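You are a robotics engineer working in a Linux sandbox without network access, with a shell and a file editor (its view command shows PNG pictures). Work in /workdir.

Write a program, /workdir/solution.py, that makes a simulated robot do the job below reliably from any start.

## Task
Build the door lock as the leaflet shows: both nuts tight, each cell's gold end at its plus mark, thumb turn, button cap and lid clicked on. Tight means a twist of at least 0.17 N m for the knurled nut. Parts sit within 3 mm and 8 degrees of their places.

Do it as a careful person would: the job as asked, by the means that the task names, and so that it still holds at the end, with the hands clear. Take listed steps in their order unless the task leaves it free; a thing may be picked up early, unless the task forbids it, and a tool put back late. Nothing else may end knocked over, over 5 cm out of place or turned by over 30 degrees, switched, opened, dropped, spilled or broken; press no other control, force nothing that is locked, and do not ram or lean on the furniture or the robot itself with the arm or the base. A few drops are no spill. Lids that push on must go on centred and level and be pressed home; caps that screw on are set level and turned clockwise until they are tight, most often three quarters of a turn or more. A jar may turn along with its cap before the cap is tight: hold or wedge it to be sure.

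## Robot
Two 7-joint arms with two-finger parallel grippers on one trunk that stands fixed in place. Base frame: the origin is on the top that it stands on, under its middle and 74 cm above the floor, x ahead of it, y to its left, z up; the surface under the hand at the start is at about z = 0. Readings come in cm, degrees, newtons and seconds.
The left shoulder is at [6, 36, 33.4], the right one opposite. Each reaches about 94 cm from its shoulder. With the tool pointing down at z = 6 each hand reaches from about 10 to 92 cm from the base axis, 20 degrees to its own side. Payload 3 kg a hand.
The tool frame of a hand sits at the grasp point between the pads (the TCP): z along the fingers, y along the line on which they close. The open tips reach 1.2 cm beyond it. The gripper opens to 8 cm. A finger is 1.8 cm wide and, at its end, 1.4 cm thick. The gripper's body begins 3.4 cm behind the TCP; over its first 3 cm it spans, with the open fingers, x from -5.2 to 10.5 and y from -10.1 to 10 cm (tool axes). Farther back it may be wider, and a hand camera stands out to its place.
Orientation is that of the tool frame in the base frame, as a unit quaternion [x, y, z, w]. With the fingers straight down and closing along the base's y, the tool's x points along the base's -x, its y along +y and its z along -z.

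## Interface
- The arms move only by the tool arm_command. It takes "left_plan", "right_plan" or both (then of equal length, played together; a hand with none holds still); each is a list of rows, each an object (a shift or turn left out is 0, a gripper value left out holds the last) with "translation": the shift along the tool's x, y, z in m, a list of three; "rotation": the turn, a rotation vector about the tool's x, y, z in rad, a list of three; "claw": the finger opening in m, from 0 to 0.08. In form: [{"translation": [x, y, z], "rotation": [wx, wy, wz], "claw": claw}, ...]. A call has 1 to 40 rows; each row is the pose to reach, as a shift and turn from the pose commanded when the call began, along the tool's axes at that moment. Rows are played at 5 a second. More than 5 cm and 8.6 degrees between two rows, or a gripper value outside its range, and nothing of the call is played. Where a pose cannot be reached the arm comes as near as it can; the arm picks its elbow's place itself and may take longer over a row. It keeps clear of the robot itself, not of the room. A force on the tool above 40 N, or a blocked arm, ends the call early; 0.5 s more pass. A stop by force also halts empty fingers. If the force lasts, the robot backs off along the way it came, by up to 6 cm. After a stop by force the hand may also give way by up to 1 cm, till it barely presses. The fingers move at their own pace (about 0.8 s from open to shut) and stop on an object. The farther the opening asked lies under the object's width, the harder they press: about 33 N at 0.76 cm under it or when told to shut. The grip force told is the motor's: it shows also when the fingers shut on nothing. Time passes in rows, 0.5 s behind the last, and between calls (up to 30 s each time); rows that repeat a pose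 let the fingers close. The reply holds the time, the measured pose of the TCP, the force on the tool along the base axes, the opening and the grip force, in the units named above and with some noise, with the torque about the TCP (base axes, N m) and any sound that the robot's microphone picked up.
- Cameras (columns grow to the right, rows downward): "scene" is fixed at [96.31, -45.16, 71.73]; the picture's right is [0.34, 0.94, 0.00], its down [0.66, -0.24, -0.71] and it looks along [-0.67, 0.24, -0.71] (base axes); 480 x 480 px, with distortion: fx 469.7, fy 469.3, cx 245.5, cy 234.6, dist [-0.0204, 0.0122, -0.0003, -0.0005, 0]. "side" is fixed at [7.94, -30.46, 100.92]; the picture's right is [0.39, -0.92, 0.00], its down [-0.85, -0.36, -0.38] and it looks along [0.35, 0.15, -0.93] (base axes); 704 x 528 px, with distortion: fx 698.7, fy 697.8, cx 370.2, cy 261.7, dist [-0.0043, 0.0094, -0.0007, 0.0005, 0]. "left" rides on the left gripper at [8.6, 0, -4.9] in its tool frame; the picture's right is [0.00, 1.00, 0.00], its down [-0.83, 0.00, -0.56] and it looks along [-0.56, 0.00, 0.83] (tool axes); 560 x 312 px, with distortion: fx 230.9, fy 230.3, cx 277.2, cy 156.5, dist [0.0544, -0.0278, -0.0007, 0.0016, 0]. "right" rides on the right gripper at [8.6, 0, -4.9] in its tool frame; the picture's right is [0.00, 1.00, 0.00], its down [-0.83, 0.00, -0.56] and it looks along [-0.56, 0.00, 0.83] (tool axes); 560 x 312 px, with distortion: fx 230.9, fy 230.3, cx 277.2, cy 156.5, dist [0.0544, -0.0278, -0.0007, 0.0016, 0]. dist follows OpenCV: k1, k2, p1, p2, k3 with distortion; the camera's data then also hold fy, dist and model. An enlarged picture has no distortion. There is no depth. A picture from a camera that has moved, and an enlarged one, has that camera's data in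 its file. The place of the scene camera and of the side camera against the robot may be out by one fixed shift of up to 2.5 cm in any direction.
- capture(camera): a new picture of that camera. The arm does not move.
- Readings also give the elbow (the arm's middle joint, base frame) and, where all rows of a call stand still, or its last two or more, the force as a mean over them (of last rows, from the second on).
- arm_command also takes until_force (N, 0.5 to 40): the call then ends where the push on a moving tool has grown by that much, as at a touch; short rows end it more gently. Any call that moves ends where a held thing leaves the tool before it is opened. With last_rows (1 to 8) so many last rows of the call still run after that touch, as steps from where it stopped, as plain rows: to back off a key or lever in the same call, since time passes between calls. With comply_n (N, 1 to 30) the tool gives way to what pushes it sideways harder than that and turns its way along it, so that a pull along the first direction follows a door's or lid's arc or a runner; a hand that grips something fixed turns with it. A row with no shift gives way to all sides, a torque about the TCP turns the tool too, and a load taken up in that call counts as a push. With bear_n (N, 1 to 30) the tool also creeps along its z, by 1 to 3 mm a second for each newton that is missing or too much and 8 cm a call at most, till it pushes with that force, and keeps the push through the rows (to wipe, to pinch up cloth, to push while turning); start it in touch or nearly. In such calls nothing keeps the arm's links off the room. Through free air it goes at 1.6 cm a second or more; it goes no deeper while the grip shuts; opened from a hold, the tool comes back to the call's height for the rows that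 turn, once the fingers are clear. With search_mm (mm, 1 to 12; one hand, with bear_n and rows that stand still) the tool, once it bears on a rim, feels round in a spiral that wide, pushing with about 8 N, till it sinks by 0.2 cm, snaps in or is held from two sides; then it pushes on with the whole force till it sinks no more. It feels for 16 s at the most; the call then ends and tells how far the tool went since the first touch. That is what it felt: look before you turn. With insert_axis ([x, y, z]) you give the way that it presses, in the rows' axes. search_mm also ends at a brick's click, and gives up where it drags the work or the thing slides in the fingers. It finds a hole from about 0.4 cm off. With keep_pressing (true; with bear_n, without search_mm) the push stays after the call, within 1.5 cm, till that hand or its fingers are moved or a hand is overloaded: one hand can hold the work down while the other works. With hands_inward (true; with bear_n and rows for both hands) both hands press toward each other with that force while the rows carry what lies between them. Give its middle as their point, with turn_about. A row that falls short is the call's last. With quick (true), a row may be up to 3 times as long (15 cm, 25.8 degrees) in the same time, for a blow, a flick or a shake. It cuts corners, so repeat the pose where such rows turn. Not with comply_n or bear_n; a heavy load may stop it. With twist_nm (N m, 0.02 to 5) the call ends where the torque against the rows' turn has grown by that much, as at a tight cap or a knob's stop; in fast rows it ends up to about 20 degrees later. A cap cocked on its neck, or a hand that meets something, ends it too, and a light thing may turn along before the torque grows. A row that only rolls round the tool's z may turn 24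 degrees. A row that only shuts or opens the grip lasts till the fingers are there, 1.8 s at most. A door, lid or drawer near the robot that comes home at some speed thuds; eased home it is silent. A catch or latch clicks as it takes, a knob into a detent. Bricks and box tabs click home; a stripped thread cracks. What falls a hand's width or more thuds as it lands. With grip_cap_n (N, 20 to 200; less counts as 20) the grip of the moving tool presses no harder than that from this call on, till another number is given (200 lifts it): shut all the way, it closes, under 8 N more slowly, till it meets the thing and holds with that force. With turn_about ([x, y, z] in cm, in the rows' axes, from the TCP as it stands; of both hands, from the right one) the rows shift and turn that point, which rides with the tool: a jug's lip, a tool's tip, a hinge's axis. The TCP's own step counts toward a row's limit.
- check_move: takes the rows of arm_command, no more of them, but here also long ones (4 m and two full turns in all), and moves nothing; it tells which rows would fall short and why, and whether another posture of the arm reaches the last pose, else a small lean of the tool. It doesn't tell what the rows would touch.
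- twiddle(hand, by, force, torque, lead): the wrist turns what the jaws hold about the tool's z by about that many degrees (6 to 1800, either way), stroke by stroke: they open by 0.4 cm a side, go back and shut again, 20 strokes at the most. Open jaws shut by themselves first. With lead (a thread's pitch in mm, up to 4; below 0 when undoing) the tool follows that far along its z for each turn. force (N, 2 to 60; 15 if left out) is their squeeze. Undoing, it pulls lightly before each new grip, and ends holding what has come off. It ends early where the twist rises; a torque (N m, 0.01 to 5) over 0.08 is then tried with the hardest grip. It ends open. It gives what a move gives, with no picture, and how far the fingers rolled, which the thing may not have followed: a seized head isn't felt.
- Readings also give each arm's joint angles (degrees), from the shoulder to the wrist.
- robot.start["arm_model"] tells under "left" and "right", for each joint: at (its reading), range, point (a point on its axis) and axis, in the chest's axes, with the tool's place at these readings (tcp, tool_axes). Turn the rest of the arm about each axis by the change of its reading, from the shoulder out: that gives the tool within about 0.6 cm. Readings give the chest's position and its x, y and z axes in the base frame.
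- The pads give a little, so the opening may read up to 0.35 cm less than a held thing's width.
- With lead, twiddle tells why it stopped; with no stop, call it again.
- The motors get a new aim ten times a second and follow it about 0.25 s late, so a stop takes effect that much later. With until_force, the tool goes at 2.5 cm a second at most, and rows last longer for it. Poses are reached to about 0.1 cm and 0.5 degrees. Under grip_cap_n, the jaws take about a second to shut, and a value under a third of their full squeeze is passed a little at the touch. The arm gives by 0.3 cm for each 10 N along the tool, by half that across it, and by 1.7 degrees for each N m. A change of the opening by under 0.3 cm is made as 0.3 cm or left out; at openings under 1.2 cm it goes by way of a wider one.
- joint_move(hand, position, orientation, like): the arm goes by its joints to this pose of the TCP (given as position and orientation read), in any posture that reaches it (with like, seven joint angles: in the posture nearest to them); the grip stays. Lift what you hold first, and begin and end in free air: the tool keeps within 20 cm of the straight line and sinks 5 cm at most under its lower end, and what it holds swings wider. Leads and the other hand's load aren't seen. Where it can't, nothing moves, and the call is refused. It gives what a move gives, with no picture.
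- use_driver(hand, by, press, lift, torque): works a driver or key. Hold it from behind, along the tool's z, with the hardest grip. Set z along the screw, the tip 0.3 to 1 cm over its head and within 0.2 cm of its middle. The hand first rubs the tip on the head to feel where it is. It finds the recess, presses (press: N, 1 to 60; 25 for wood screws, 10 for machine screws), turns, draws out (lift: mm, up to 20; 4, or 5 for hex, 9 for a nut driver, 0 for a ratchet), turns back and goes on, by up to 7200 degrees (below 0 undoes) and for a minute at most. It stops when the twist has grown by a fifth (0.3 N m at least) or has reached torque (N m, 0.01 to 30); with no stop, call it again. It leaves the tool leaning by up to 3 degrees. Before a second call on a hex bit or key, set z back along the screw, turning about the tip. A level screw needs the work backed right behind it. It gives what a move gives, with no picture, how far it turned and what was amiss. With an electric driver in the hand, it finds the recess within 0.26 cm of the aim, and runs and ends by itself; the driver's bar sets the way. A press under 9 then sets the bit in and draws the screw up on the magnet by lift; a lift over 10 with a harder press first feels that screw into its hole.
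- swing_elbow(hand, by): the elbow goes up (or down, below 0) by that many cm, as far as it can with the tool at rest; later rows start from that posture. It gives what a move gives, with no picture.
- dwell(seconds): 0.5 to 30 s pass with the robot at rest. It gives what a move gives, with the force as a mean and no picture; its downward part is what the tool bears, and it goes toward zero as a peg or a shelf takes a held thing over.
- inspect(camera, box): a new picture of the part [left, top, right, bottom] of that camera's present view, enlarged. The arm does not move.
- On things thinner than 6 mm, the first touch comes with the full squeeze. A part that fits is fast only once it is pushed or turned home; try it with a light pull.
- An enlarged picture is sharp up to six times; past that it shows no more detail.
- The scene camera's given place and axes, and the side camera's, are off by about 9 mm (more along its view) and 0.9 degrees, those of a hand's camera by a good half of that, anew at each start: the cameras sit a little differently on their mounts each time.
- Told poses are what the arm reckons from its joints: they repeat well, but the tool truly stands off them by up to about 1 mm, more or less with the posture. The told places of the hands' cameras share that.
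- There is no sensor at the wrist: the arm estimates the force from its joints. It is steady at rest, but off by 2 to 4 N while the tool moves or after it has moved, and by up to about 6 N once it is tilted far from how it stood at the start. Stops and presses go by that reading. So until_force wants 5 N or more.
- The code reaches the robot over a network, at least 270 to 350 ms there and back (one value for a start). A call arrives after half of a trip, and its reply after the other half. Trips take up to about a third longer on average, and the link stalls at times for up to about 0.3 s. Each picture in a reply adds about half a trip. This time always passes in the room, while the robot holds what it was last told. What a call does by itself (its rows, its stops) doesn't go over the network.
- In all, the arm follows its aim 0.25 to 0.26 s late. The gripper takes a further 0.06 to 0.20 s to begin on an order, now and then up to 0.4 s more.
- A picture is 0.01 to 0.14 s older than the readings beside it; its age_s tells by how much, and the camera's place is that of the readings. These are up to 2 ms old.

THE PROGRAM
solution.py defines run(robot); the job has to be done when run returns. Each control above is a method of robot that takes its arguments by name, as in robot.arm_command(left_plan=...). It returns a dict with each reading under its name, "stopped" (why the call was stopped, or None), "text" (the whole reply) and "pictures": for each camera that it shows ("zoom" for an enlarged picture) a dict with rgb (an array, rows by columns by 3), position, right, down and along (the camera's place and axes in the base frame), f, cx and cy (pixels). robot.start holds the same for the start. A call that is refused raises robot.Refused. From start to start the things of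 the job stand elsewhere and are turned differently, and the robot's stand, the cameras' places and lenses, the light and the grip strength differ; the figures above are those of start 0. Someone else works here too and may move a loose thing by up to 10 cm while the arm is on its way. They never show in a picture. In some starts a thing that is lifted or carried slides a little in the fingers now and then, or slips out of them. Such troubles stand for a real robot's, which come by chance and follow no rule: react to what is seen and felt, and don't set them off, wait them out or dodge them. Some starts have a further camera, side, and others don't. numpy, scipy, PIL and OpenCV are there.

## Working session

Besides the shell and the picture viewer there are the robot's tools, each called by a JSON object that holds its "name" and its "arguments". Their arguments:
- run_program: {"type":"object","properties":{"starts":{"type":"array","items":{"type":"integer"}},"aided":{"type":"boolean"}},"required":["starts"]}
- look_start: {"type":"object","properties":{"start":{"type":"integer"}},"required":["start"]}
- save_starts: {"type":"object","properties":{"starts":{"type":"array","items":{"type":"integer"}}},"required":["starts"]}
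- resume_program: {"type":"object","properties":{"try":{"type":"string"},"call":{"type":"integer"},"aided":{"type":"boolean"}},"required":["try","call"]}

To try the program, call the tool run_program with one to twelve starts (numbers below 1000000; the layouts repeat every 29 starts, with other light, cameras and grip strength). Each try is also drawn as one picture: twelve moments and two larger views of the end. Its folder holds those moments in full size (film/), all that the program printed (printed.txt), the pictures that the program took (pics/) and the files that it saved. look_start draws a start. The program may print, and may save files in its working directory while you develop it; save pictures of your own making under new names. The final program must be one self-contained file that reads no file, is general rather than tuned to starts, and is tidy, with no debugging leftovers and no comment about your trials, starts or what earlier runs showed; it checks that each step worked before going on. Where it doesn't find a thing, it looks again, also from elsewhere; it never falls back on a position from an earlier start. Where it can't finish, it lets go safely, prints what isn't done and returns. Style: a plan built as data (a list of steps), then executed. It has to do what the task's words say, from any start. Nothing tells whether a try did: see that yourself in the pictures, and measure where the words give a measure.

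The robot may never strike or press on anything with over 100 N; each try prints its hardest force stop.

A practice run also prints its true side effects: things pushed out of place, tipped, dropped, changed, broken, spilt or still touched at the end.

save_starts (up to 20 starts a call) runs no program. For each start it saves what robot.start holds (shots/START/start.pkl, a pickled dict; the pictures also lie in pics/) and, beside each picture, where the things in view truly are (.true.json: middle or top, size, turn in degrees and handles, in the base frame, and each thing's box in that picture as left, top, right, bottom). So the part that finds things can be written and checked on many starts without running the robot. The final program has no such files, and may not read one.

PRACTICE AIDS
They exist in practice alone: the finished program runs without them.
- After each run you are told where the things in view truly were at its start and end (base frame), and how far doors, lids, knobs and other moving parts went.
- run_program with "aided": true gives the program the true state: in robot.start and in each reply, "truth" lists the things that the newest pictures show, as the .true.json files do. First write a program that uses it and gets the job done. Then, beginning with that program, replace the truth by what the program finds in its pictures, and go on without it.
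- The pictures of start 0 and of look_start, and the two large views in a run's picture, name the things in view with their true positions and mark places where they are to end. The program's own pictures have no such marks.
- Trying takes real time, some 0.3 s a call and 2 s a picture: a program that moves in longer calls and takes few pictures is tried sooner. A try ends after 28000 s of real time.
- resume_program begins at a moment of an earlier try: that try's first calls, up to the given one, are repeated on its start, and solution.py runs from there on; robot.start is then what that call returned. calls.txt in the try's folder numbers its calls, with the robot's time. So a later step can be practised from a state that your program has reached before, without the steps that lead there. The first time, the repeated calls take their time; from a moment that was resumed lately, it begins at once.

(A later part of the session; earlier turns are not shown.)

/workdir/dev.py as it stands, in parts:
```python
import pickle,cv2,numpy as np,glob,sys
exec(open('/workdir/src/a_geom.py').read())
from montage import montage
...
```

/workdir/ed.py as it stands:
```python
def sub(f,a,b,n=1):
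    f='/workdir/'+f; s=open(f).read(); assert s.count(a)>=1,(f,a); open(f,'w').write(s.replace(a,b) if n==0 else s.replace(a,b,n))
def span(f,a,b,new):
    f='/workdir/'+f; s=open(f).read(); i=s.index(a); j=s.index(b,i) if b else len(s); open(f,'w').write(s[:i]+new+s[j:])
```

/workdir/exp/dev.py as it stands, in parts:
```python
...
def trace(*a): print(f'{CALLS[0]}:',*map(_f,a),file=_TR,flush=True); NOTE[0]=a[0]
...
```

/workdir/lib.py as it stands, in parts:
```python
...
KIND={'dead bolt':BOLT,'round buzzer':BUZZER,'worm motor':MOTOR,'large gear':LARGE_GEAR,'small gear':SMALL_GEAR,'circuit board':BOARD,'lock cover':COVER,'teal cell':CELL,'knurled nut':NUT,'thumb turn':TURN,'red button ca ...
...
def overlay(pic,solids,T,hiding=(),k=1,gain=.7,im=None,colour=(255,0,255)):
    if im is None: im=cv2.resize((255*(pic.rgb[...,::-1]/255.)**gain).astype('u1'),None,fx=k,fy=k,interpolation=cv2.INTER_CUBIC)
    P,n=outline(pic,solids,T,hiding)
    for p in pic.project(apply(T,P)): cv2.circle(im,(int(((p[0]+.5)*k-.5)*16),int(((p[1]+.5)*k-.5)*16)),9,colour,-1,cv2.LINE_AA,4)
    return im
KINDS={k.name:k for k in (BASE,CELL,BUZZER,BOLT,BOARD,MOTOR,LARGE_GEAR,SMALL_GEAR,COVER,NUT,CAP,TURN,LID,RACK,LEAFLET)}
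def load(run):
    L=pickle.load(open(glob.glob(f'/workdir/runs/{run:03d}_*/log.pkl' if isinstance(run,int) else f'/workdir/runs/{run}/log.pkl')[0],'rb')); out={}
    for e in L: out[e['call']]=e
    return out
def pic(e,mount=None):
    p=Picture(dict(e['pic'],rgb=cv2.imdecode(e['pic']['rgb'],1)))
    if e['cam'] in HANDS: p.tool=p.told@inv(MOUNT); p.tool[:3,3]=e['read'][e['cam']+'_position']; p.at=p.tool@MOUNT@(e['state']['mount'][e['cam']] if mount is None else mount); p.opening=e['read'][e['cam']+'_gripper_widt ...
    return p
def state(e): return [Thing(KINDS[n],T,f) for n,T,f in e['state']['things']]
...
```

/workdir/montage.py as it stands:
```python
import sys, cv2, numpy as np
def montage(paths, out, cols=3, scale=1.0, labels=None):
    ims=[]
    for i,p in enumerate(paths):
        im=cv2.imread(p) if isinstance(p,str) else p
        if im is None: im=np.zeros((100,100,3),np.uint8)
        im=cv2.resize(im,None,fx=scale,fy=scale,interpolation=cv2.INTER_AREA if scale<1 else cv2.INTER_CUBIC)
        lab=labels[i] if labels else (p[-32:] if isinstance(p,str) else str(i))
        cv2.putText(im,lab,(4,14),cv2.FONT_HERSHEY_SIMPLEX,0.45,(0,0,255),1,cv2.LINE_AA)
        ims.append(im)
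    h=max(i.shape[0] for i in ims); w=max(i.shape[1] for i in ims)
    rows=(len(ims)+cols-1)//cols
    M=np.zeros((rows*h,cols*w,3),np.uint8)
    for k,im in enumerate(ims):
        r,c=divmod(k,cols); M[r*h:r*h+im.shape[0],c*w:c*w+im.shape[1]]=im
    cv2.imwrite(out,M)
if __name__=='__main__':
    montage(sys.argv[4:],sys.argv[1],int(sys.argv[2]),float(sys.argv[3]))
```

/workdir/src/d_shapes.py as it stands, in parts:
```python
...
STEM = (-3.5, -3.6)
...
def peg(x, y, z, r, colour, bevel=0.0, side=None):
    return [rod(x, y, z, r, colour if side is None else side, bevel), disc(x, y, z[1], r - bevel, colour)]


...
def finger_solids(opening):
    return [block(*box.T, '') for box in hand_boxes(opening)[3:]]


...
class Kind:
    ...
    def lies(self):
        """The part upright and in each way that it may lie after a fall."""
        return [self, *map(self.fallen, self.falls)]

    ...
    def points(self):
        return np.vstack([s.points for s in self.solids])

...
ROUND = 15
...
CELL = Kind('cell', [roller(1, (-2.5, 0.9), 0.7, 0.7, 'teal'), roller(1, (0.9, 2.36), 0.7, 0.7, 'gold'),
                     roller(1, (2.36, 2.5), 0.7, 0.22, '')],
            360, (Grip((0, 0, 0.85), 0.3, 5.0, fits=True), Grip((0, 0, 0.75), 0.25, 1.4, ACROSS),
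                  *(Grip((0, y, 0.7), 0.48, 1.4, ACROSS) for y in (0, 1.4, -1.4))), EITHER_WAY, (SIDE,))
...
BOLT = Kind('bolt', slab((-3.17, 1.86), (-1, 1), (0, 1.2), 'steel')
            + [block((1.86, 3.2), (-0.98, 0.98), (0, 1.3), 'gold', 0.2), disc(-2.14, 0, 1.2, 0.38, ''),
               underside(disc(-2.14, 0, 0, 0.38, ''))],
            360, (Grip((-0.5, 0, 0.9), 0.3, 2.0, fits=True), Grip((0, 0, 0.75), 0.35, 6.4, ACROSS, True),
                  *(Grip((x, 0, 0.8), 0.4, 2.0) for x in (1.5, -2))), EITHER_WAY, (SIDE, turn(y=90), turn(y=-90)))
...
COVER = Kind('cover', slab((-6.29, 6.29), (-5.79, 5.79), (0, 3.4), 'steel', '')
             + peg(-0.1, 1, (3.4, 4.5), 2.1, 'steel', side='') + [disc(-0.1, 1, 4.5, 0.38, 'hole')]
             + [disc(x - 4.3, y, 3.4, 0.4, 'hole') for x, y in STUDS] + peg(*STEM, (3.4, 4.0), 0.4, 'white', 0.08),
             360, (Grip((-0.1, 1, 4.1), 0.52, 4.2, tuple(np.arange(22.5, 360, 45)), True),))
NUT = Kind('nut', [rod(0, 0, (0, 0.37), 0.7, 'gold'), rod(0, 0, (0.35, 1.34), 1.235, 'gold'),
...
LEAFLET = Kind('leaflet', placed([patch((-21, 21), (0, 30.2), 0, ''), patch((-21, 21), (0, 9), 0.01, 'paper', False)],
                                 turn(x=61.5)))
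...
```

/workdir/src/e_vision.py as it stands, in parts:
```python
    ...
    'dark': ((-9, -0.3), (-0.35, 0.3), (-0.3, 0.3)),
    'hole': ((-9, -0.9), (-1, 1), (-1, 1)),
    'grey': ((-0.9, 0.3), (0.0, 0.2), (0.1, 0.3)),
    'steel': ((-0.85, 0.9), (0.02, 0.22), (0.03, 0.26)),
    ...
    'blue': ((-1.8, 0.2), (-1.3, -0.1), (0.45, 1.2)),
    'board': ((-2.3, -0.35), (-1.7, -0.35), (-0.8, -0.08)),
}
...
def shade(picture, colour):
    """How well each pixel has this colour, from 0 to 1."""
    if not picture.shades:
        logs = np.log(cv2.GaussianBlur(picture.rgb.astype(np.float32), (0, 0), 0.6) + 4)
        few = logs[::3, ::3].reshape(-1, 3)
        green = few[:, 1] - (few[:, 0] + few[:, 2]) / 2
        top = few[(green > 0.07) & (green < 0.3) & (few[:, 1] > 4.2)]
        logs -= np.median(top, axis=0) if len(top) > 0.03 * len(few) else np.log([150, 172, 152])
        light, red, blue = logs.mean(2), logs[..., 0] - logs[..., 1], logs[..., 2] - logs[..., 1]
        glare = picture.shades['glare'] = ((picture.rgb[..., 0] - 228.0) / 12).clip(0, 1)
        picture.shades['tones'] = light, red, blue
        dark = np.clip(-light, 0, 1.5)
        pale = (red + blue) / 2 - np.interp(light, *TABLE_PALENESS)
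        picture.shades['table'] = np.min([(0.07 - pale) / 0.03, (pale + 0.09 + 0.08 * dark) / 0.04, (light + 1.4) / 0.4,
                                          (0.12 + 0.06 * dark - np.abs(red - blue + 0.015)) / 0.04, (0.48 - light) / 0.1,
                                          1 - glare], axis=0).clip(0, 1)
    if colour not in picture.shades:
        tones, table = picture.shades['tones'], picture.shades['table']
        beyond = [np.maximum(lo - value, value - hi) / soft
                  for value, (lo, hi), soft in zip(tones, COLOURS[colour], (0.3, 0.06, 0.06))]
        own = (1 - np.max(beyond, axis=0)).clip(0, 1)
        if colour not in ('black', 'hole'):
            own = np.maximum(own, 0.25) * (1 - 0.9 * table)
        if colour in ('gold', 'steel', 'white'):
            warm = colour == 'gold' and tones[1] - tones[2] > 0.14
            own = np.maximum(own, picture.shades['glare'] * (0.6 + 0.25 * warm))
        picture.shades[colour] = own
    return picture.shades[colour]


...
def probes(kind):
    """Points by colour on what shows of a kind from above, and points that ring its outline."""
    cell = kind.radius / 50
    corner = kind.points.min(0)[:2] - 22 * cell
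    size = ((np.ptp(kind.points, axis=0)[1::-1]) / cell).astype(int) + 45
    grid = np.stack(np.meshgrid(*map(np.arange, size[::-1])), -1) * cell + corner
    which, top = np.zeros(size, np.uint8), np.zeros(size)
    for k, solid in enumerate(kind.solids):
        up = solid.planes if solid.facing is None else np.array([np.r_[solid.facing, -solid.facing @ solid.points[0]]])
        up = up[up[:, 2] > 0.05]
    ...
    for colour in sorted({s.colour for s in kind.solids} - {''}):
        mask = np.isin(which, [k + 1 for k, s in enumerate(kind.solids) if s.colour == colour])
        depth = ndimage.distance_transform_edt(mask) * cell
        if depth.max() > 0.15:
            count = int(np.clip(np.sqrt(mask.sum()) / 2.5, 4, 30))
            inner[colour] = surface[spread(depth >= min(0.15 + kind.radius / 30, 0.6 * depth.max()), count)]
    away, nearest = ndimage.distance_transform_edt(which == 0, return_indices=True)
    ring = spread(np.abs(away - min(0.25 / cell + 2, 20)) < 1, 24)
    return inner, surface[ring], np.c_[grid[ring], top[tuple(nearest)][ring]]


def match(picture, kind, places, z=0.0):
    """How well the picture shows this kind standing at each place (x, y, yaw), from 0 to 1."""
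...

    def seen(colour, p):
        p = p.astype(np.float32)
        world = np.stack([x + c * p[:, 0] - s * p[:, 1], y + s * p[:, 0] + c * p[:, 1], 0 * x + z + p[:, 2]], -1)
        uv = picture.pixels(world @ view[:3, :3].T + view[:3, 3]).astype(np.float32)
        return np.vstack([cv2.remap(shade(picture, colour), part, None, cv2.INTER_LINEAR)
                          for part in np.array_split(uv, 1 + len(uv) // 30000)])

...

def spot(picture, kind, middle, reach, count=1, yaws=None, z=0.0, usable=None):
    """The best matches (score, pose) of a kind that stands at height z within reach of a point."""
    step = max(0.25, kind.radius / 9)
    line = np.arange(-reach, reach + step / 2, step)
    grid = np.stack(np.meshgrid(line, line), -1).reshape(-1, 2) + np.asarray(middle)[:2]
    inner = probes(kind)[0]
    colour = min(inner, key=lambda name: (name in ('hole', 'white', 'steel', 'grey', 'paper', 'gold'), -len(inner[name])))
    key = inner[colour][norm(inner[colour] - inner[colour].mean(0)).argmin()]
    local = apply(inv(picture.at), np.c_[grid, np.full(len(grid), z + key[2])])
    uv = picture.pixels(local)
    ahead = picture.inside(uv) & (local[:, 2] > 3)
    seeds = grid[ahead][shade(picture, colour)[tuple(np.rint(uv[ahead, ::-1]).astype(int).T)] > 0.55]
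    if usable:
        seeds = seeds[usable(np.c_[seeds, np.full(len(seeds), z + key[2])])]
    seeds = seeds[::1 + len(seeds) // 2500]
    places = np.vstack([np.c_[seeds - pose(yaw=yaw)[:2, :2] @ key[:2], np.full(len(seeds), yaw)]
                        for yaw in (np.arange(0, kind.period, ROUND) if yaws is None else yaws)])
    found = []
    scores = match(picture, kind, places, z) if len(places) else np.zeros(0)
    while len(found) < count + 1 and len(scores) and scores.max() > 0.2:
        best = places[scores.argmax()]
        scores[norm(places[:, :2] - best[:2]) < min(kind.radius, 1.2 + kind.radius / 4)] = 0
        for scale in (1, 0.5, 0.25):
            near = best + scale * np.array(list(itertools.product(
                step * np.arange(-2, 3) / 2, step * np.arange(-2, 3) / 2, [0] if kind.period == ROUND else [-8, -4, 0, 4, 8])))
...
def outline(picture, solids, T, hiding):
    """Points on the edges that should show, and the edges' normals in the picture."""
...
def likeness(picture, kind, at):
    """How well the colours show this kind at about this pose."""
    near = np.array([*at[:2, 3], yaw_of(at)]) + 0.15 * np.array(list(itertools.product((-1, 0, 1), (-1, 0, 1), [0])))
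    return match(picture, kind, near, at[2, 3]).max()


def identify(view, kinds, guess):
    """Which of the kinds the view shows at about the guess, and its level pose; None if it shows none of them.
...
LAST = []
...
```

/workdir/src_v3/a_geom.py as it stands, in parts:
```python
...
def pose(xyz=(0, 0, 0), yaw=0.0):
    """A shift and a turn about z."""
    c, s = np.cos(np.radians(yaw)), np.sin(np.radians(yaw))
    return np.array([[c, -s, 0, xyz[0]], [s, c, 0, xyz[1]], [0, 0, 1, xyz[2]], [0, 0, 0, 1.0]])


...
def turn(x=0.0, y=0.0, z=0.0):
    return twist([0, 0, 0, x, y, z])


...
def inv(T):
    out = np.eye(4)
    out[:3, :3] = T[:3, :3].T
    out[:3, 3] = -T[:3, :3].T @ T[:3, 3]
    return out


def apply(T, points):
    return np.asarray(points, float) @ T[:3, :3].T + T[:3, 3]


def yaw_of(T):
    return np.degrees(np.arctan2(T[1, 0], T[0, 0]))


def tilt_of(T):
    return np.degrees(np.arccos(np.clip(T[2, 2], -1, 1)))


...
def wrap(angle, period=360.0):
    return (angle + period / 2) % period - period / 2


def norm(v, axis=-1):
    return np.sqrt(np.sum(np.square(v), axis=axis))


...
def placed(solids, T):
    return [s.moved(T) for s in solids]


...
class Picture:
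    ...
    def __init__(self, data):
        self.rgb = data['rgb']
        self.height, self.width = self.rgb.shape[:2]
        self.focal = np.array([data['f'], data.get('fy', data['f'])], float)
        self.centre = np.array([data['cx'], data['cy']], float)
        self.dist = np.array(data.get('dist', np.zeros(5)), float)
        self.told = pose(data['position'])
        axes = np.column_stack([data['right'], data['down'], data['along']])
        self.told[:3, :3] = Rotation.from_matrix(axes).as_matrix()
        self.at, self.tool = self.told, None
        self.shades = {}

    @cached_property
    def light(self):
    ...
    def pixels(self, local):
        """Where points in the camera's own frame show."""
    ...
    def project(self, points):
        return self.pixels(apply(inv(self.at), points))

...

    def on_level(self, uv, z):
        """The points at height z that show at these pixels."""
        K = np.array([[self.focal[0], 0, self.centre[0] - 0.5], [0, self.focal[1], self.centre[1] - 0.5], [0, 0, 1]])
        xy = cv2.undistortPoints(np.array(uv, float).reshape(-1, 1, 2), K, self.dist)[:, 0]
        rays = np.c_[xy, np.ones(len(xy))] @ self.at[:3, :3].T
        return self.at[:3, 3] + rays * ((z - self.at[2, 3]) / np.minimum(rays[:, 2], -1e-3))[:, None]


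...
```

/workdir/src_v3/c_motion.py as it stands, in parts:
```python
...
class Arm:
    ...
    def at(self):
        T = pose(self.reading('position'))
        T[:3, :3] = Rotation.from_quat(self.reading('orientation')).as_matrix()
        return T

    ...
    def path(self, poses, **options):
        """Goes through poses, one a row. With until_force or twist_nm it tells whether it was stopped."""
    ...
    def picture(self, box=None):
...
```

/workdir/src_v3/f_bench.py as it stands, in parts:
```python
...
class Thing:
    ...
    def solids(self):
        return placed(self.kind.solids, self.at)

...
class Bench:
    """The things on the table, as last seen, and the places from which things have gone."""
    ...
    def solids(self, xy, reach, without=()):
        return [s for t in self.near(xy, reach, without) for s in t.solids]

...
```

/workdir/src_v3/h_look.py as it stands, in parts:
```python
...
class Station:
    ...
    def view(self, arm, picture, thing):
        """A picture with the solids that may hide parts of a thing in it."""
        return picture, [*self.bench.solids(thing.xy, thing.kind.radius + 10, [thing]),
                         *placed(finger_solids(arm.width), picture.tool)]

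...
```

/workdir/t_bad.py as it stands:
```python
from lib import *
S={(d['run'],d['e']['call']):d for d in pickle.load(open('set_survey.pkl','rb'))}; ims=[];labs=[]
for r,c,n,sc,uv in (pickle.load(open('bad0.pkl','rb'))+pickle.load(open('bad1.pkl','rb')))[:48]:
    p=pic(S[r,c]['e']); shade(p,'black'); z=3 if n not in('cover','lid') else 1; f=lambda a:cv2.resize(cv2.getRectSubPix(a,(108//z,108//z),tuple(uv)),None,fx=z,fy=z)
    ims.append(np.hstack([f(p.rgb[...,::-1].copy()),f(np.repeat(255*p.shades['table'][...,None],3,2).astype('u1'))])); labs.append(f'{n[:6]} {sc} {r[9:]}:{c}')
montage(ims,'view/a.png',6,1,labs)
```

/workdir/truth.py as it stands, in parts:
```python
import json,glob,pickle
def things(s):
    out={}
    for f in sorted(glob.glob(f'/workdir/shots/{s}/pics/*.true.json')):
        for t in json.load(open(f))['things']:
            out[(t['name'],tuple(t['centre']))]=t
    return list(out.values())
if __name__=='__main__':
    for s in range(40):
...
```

View /workdir/view/a.png

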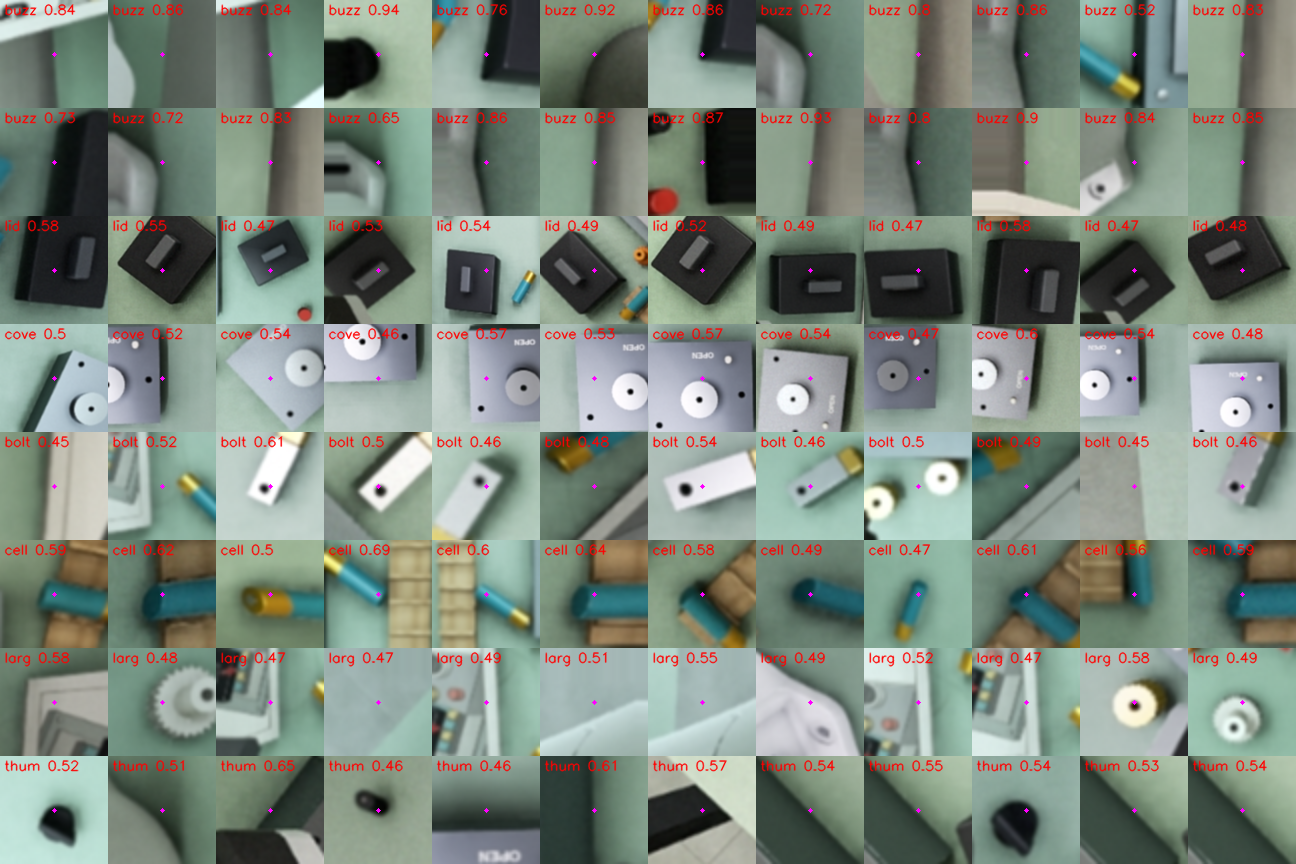

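```bash
cd /workdir && python - <<'E'
from ed import *
sub('src/a_geom.py',"""        self.shades = {}
""","""        self.shades = {}
        self.known = np.zeros((self.height, self.width), np.float32)
""")
sub('src/a_geom.py',"""    def on_level(self, uv, z):""","""    def account_for(self, solids):
        \"\"\"Marks the pixels that these solids cover as `known`.\"\"\"
        for solid in solids:
            local = apply(inv(self.at), solid.points)
            if local[:, 2].min() > 1:
                cv2.fillConvexPoly(self.known, cv2.convexHull(np.rint(self.pixels(local)).astype(np.int32)), 1)

    def on_level(self, uv, z):""")
sub('src/e_vision.py',"""    return inner, surface[ring], np.c_[grid[ring], top[tuple(nearest)][ring]]
""","""    return inner, grid[ring], surface[tuple(nearest)][ring]
""")
sub('src/e_vision.py','''"""Points by colour on what shows of a kind from above, and points that ring its outline."""''','''"""Points by colour on what shows of a kind from above, places that ring it, and the points of its rim next to them."""''')
span('src/e_vision.py',"    def seen(colour, p):","def spot(","""    def turned(p):
        p = p.astype(np.float32)
        return c * p[:, 0] - s * p[:, 1], s * p[:, 0] + c * p[:, 1]

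    def seen(image, p, height):
        dx, dy = turned(p)
        world = np.stack([x + dx, y + dy, 0 * dx + z + height], -1, dtype=np.float32)
        uv = picture.pixels(world @ view[:3, :3].T + view[:3, 3]).astype(np.float32)
        return np.vstack([cv2.remap(image, part, None, cv2.INTER_LINEAR)
                          for part in np.array_split(uv, 1 + len(uv) // 30000)]).mean(1)

    inner, ring, rim = probes(kind)
    fresh = 1 - 0.6 * picture.known * (z < 1)
    shares = [seen(shade(picture, colour) * fresh, p, p[:, 2]) for colour, p in inner.items()]
    weights = np.sqrt([len(p) for p in inner.values()])
    inside = np.exp(np.average(np.log(np.array(shares) * 0.9 + 0.1), axis=0, weights=weights))
    if z > 1:
        return inside
    dx, dy = turned(ring - rim[:, :2])
    behind = dx * (picture.at[0, 3] - x) + dy * (picture.at[1, 3] - y) < 0
    around = seen(np.maximum(shade(picture, 'table'), 0.9 * picture.known), ring, rim[:, 2] * behind)
    return inside * (0.15 + 0.85 * around ** 2)


""")
sub('src/e_vision.py',"""        glare = picture.shades['glare'] = ((picture.rgb[..., 0] - 228.0) / 12).clip(0, 1)""","""        glare = picture.shades['glare'] = ((picture.rgb[..., 0].astype(np.float32) - 228) / 12).clip(0, 1)""")
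sub('t_rec.py',"        mine=[","        p.known[:]=0; p.account_for([*st.bench.solids(eye,99),*st.room.tall,*placed(finger_solids(arm.width),p.tool)])\n        mine=[")
E
(python t_rec.py 0 4 > o1.txt & python t_rec.py 1 4 > o2.txt; wait); paste <(sort o1.txt) <(sort o2.txt | cut -c12-); python t_bad.py
```

```text
7	
board       n 26 score pct [0.4  0.53 0.75] ok 0.962 false>.36 0.00	 n 20 score pct [0.15 0.42 0.73] ok 0.950 false>.36 0.00
bolt        n 27 score pct [0.71 0.79 0.96] ok 1.000 false>.36 1.81	 n 27 score pct [0.52 0.76 0.93] ok 1.000 false>.36 1.22
button cap  n 29 score pct [0.65 0.72 0.91] ok 1.000 false>.36 0.00	 n 33 score pct [0.75 0.84 0.93] ok 1.000 false>.36 0.06
buzzer      n 34 score pct [0.68 0.82 0.94] ok 1.000 false>.36 1.71	 n 42 score pct [0.68 0.83 0.95] ok 1.000 false>.36 1.62
cell        n 117 score pct [0.39 0.56 0.88] ok 0.974 false>.36 1.38	 n 94 score pct [0.41 0.56 0.88] ok 0.979 false>.36 1.39
cover       n 5 score pct [0.43 0.53 0.78] ok 1.000 false>.36 2.40	 n 11 score pct [0.   0.   0.72] ok 0.818 false>.36 3.00
large gear  n 24 score pct [0.5  0.57 0.83] ok 1.000 false>.36 0.17	 n 15 score pct [0.57 0.77 0.84] ok 1.000 false>.36 0.47
lid         n 32 score pct [0.39 0.73 0.91] ok 0.969 false>.36 2.53	 n 36 score pct [0.6  0.76 0.95] ok 1.000 false>.36 2.72
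motor       n 21 score pct [0.75 0.79 0.89] ok 1.000 false>.36 0.00	 n 23 score pct [0.68 0.75 0.87] ok 1.000 false>.36 0.00
nut         n 39 score pct [0.54 0.6  0.89] ok 1.000 false>.36 0.00	 n 54 score pct [0.64 0.72 0.95] ok 1.000 false>.36 0.02
small gear  n 26 score pct [0.46 0.6  0.74] ok 0.962 false>.36 0.00	 n 18 score pct [0.56 0.65 0.77] ok 1.000 false>.36 0.00
thumb turn  n 20 score pct [0.58 0.65 0.95] ok 1.000 false>.36 1.35	 n 26 score pct [0.59 0.6  0.91] ok 1.000 false>.36 1.58
```

View /workdir/view/a.png

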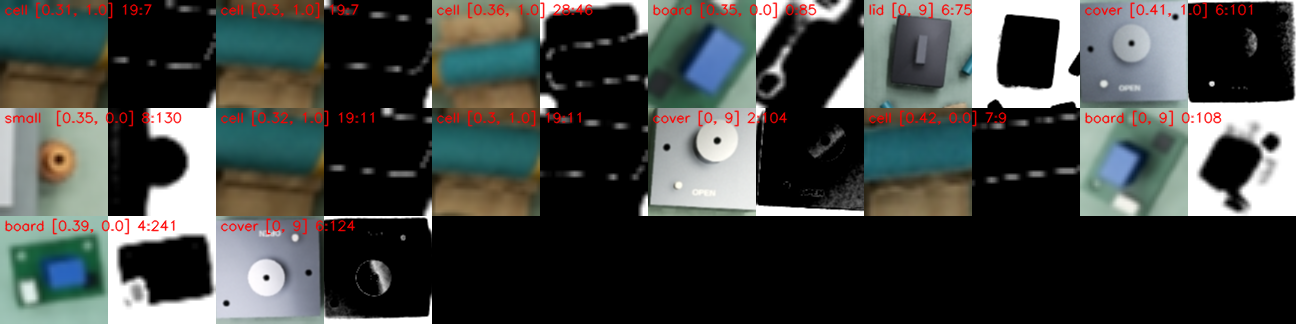

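```bash
cd /workdir && python - <<'E'
from ed import *
sub('src/e_vision.py',"picture.known * (z < 1)","picture.known * (z < 1 and kind is not CELL)")
sub('src/e_vision.py',"""        if colour not in ('black', 'hole'):
            own =""","""        if colour == 'black':
            own = np.maximum(own, 0.65 * shade(picture, 'dark'))
        elif colour == 'hole':
            own = cv2.dilate(own, np.ones((5, 5)))
        else:
            own =""")
sub('src/e_vision.py',"np.arange(0, kind.period, ROUND) if yaws is None","np.arange(0, kind.period, ROUND / (1 + (kind.radius > 6))) if yaws is None")
E
(python t_rec.py 2 4 > o1.txt & python t_rec.py 1 4 > o2.txt; wait); paste <(sort o1.txt) <(sort o2.txt | cut -c12-); cp bad2.pkl bad0.pkl; python t_bad.py
```

```text
4	
board       n 25 score pct [0.   0.54 0.76] ok 0.920 false>.36 0.00	 n 20 score pct [0.19 0.51 0.7 ] ok 0.950 false>.36 0.00
bolt        n 26 score pct [0.61 0.73 0.95] ok 1.000 false>.36 1.42	 n 27 score pct [0.52 0.76 0.93] ok 1.000 false>.36 1.22
button cap  n 27 score pct [0.66 0.72 0.92] ok 1.000 false>.36 0.04	 n 33 score pct [0.75 0.84 0.93] ok 1.000 false>.36 0.06
buzzer      n 30 score pct [0.71 0.83 0.95] ok 1.000 false>.36 2.20	 n 42 score pct [0.68 0.83 0.95] ok 1.000 false>.36 1.62
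cell        n 120 score pct [0.49 0.77 0.9 ] ok 0.992 false>.36 1.05	 n 94 score pct [0.41 0.7  0.88] ok 0.979 false>.36 1.26
cover       n 8 score pct [0.8  0.84 0.93] ok 1.000 false>.36 3.00	 n 11 score pct [0.09 0.46 0.86] ok 0.909 false>.36 4.00
large gear  n 29 score pct [0.62 0.74 0.86] ok 1.000 false>.36 0.24	 n 15 score pct [0.57 0.77 0.84] ok 1.000 false>.36 0.47
lid         n 30 score pct [0.77 0.85 0.94] ok 1.000 false>.36 2.50	 n 36 score pct [0.82 0.87 0.97] ok 1.000 false>.36 2.50
motor       n 30 score pct [0.67 0.81 0.9 ] ok 1.000 false>.36 0.07	 n 23 score pct [0.68 0.75 0.87] ok 1.000 false>.36 0.00
nut         n 33 score pct [0.53 0.7  0.95] ok 1.000 false>.36 0.24	 n 54 score pct [0.64 0.72 0.95] ok 1.000 false>.36 0.02
small gear  n 26 score pct [0.46 0.48 0.69] ok 1.000 false>.36 0.00	 n 18 score pct [0.56 0.65 0.77] ok 1.000 false>.36 0.00
thumb turn  n 16 score pct [0.76 0.77 0.93] ok 1.000 false>.36 1.50	 n 26 score pct [0.77 0.81 0.94] ok 1.000 false>.36 1.54
```

View /workdir/view/a.png

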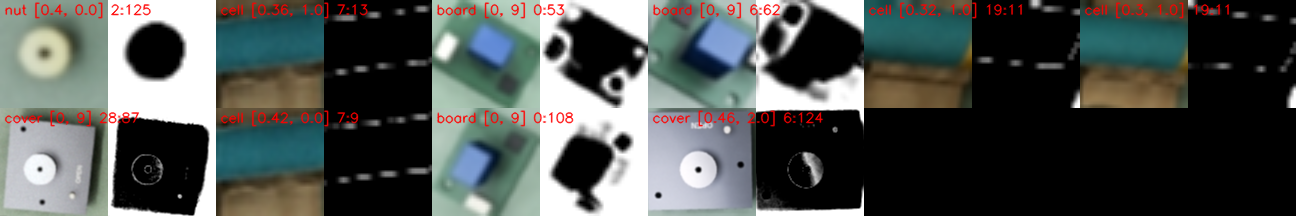

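```bash
cd /workdir && python - <<'E'
from ed import *
sub('src/e_vision.py',"'board': ((-2.3, -0.35), (-1.7, -0.35), (-0.8, -0.08)),","'board': ((-2.3, -0.15), (-1.7, -0.12), (-0.8, 0.0)),")
E
cat > t_y.py <<'E'
from lib import *
S={(d['s'],d['e']['call']):d for d in pickle.load(open('set_survey.pkl','rb'))}; ims=[]
for key in ((28,87),(6,124)):
    d=S[key]; p=pic(d['e']); T=dict(d['truth'])['cover']; eye=p.at[:3,3]
    p.account_for(placed(finger_solids(p.opening),p.tool))
    print(T[:2,3],yaw_of(T),likeness(p,COVER,T),[(round(s,2),a[:2,3].round(1).tolist(),round(yaw_of(a))) for s,a in spot(p,COVER,eye,1.3*eye[2],3)])
    ims.append(overlay(p,COVER.solids,T))
montage(ims,'view/a.png',2,1)
E
python t_y.py
```

```text
[ 45.3 -64.2] 84.0 0.582313316637578 [(0.61, [46.5, -61.7], 171), (0.5, [43.5, -63.9], -99), (0.46, [45.1, -66.4], -14), (0.44, [50.6, -64.9], -97)]
[ 58.2 -32.4] -133.0 0.583134818581137 [(0.48, [63.2, -27.6], 46), (0.47, [59.3, -33.6], 14), (0.46, [58.1, -31.5], 0), (0.36, [65.1, -30.6], 10)]
```

View /workdir/view/a.png

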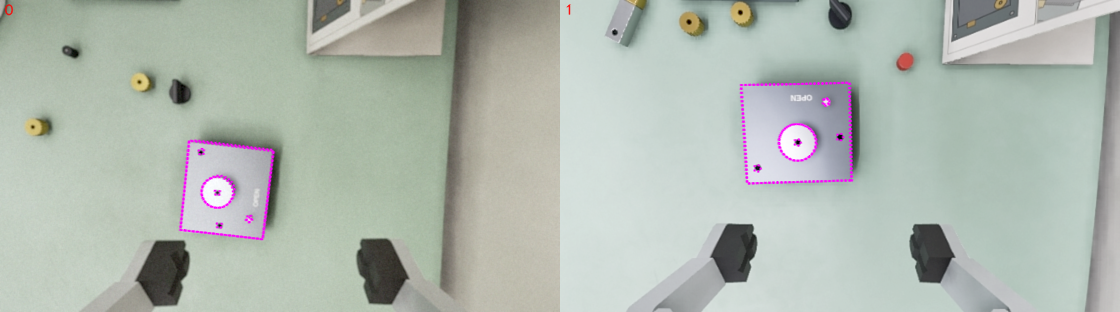

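```bash
cd /workdir && python - <<'E'
from ed import *
sub('src/e_vision.py',"""        elif colour == 'hole':
            own = cv2.dilate(own, np.ones((5, 5)))
""","")
sub('src/e_vision.py',"""    'hole': ((-9, -0.9), (-1, 1), (-1, 1)),
""","")
sub('src/e_vision.py',"('hole', 'white',","('white',")
sub('src/e_vision.py',"ROUND / (1 + (kind.radius > 6)))","ROUND)")
sub('src/d_shapes.py',"'hole'","''",0)
sub('src/d_shapes.py',"peg(*STEM, (3.4, 4.0), 0.4, 'white', 0.08)","peg(*STEM, (3.4, 4.0), 0.4, '', 0.08)")
sub('src/d_shapes.py',"tuple(np.arange(22.5, 360, 45)), True),))","tuple(np.arange(22.5, 360, 45)), True),),\n             tuple(turn(z=yaw) for yaw in range(0, 360, 90)))")
E
cat > mkset2.py <<'E'
from lib import *
import os,re
out=[]
for d in sorted(os.listdir('runs')):
    if int(d[:3])<15 or not os.path.exists(f'runs/{d}/log.pkl'): continue
    L=load(d)
    for l in open(f'runs/{d}/trace.txt'):
        m=re.match(r'(\d+): (examine|VIEW) ([a-z ]+?) [\[\d]',l)
        if not m or m[3]=='rack': continue
        e=L[int(m[1])]; k=KINDS[m[3]]; tr=[t for t in e['read'].get('truth',[]) if KIND.get(t['name']) is k]
        if 'truth' not in e['read']: continue
        p=pic(e)
        if m[2]=='examine': g=[float(x) for x in re.findall(r'-?\d+\.\d+',l)[:4]]; guess=pose(g[:3],g[3])
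        else: guess=pose(p.on_level([(280,156)],.7)[0]*[1,1,0])
        t=min(tr,key=lambda t:norm(np.array(t['centre'][:2])-guess[:2,3]),default=None)
        if t and norm(np.array(t['centre'][:2])-guess[:2,3])>2.2: t=None
        e=dict(e,read={a:b for a,b in e['read'].items() if a.endswith(('position','width','angles'))})
        out.append(dict(run=d,e=e,kind=k.name,guess=guess,t=t,how=m[2]))
pickle.dump(out,open('set_close.pkl','wb')); print(len(out),sum(d['t'] is None for d in out),sum(d['t'] is not None and d['t']['tilt']>20 for d in out))
E
python mkset2.py
cat > t_id.py <<'E'
from lib import *
S=pickle.load(open('set_close.pkl','rb')); part=int(sys.argv[1]); sel=sys.argv[2]; names=sys.argv[3:]
S=[d for d in S if {'fall':d['t'] and d['t']['tilt']>20,'up':d['t'] and d['t']['tilt']<=20,'none':not d['t']}[sel] and (not names or d['kind'] in names)]
if sel=='none': S=S[::3]
n=ok=0; t0=time.time()
for d in S[part::2]:
    p=pic(d['e']); k=KINDS[d['kind']]; b=Bench(); b.things=[t for t in state(d['e']) if not(t.kind is k and norm(t.xy-d['guess'][:2,3])<2.5) and t.kind is not LEAFLET]
    view=(p,b.solids(d['guess'][:2,3],k.radius+10)+placed(finger_solids(p.opening),p.tool))
    g=d['guess'].copy(); g[2,3]=.5*(g[2,3]>.3); LAST[:]=[]
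    r=identify(view,k.lies,g); t=d['t']
    if t is None: good=r is None
    elif r is None: good=False
    else:
        T=r[1]@r[0].rest; mid=apply(T,(k.points.min(0)+k.points.max(0))/2); tl=tilt_of(T)
        good=norm(mid[:2]-t['centre'][:2])<.5 and (abs(tl-t['tilt'])<15 or k is BOLT and abs(180-tl-t['tilt'])<15) and (t['tilt']>20 or abs(wrap(yaw_of(T)-t['yaw'],k.period))<8)
    n+=1; ok+=good
    if not good or sel=='fall' and names: print('ok ' if good else 'BAD',d['run'][1:],d['e']['call'],k.name,'true',t and t['tilt'],'got',r and round(tilt_of(r[0].rest)),' '.join(f'{tilt_of(v.rest):.0f}:{e:.2f}/{s:.2f}/{c}' for v,e,s,a,c in LAST),flush=True)
print(ok,n,round(time.time()-t0))
E
(python t_id.py 0 fall > o1.txt & python t_id.py 1 fall > o2.txt; wait); cat o1.txt o2.txt
```

```text
1378 594 291
BAD 15_start0 424 nut true 180 got 0 0:0.63/0.76/141 90:0.51/0.42/61 180:0.55/0.65/197
BAD 15_start1 770 nut true 90 got None 0:0.41/0.30/108 90:0.53/0.43/53 180:0.40/0.32/151
BAD 15_start1 870 nut true 90 got 90 0:0.44/0.28/108 90:0.67/0.55/52 180:0.42/0.31/151
BAD 15_start1 1091 nut true 90 got 90 0:0.37/0.26/108 90:0.60/0.49/52 180:0.46/0.35/151
BAD 15_start16 118 cell true 177 got 0 0:0.89/1.01/154 90:0.28/0.22/139
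BAD 15_start16 139 cell true 144 got 0 0:0.91/1.08/121 90:0.41/0.36/70
BAD 15_start16 193 cell true 52 got 0 0:0.92/1.11/119 90:0.43/0.39/68
BAD 15_start5 230 cell true 157 got 0 0:0.90/1.06/149 90:0.00/0.00/145
BAD 20_start0 681 nut true 180 got 0 0:0.69/0.82/147 90:0.40/0.39/140 180:0.58/0.70/202
BAD 20_start1 160 cell true 95 got 0 0:0.99/1.18/115 90:0.29/0.25/105
BAD 20_start6 15 cell true 143 got 0 0:0.90/1.06/148 90:0.00/0.00/143
BAD 21_start6 15 cell true 143 got 0 0:0.96/1.14/148 90:0.00/0.00/142
BAD 21_start7 293 motor true 180 got 90 0:0.28/0.16/148 90:0.75/0.70/118 90:0.74/0.73/133 180:0.75/0.68/118 90:0.33/0.24/85
133 146 61
BAD 15_start0 428 nut true 180 got 0 0:0.74/0.89/197 90:0.42/0.49/201 180:0.65/0.78/270
BAD 15_start1 771 nut true 90 got 90 0:0.46/0.28/108 90:0.64/0.53/53 180:0.36/0.28/151
BAD 15_start1 964 nut true 90 got 90 0:0.44/0.27/108 90:0.59/0.46/109 180:0.38/0.29/151
BAD 15_start1 966 nut true 90 got 90 0:0.42/0.30/108 90:0.60/0.49/52 180:0.37/0.29/151
BAD 15_start1 1090 nut true 90 got 90 0:0.35/0.25/108 90:0.63/0.51/52 180:0.37/0.29/151
BAD 15_start16 117 cell true 177 got 0 0:0.91/1.06/138 90:0.21/0.19/131
BAD 15_start16 126 cell true 177 got 0 0:0.77/0.80/129 90:0.00/0.00/109
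BAD 15_start16 148 cell true 144 got 0 0:0.97/1.16/155 90:0.31/0.34/135
BAD 15_start16 202 cell true 52 got 0 0:0.99/1.11/155 90:0.35/0.31/135
BAD 15_start5 234 cell true 157 got 0 0:0.97/1.14/161 90:0.21/0.22/148
BAD 20_start1 171 cell true 95 got 0 0:0.88/1.06/160 90:0.32/0.25/140
BAD 20_start6 133 cell true 143 got 0 0:0.97/1.17/158 90:0.31/0.34/141
133 145 62
```

```bash
cd /workdir && cat > t_y.py <<'E'
from lib import *
S={(d['run'][1:],d['e']['call']):d for d in pickle.load(open('set_close.pkl','rb'))}; ims=[]
for key,v in ((('15_start0',424),2),(('15_start0',428),2),(('20_start0',681),2),(('21_start8',500),1),(('21_start7',86),1),(('21_start7',93),1),(('21_start8',467),2),(('21_start8',438),1)):
    d=S[key]; p=pic(d['e']); k=KINDS[d['kind']]; LAST[:]=[]; identify((p,[]),k.lies,pose(d['guess'][:3,3]*[1,1,0])); _,e,s,at,c=LAST[v]
    K=330/np.ptp(p.project(apply(at,k.lies[v].points)),axis=0).max()*.85
    im=overlay(p,k.lies[v].solids,at,k=K); uv=p.project(apply(at,k.lies[v].middle))*K; ims.append(cv2.getRectSubPix(im,(330,330),tuple(uv))); print(key,e,at[2,3].round(2),tilt_of(at).round())
montage(ims,'view/a.png',4,1)
E
python t_y.py
```

```text
('15_start0', 424) 0.5454545454545454 -0.08 1.0
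('15_start0', 428) 0.6468401486988847 0.02 3.0
('20_start0', 681) 0.5792079207920792 -0.01 1.0
('21_start8', 500) 0.900990099009901 -0.15 3.0
('21_start7', 86) 0.9049773755656109 -0.09 1.0
('21_start7', 93) 0.6813186813186813 -0.06 1.0
('21_start8', 467) 0.9782608695652174 -0.04 0.0
('21_start8', 438) 1.0 -0.07 5.0
```

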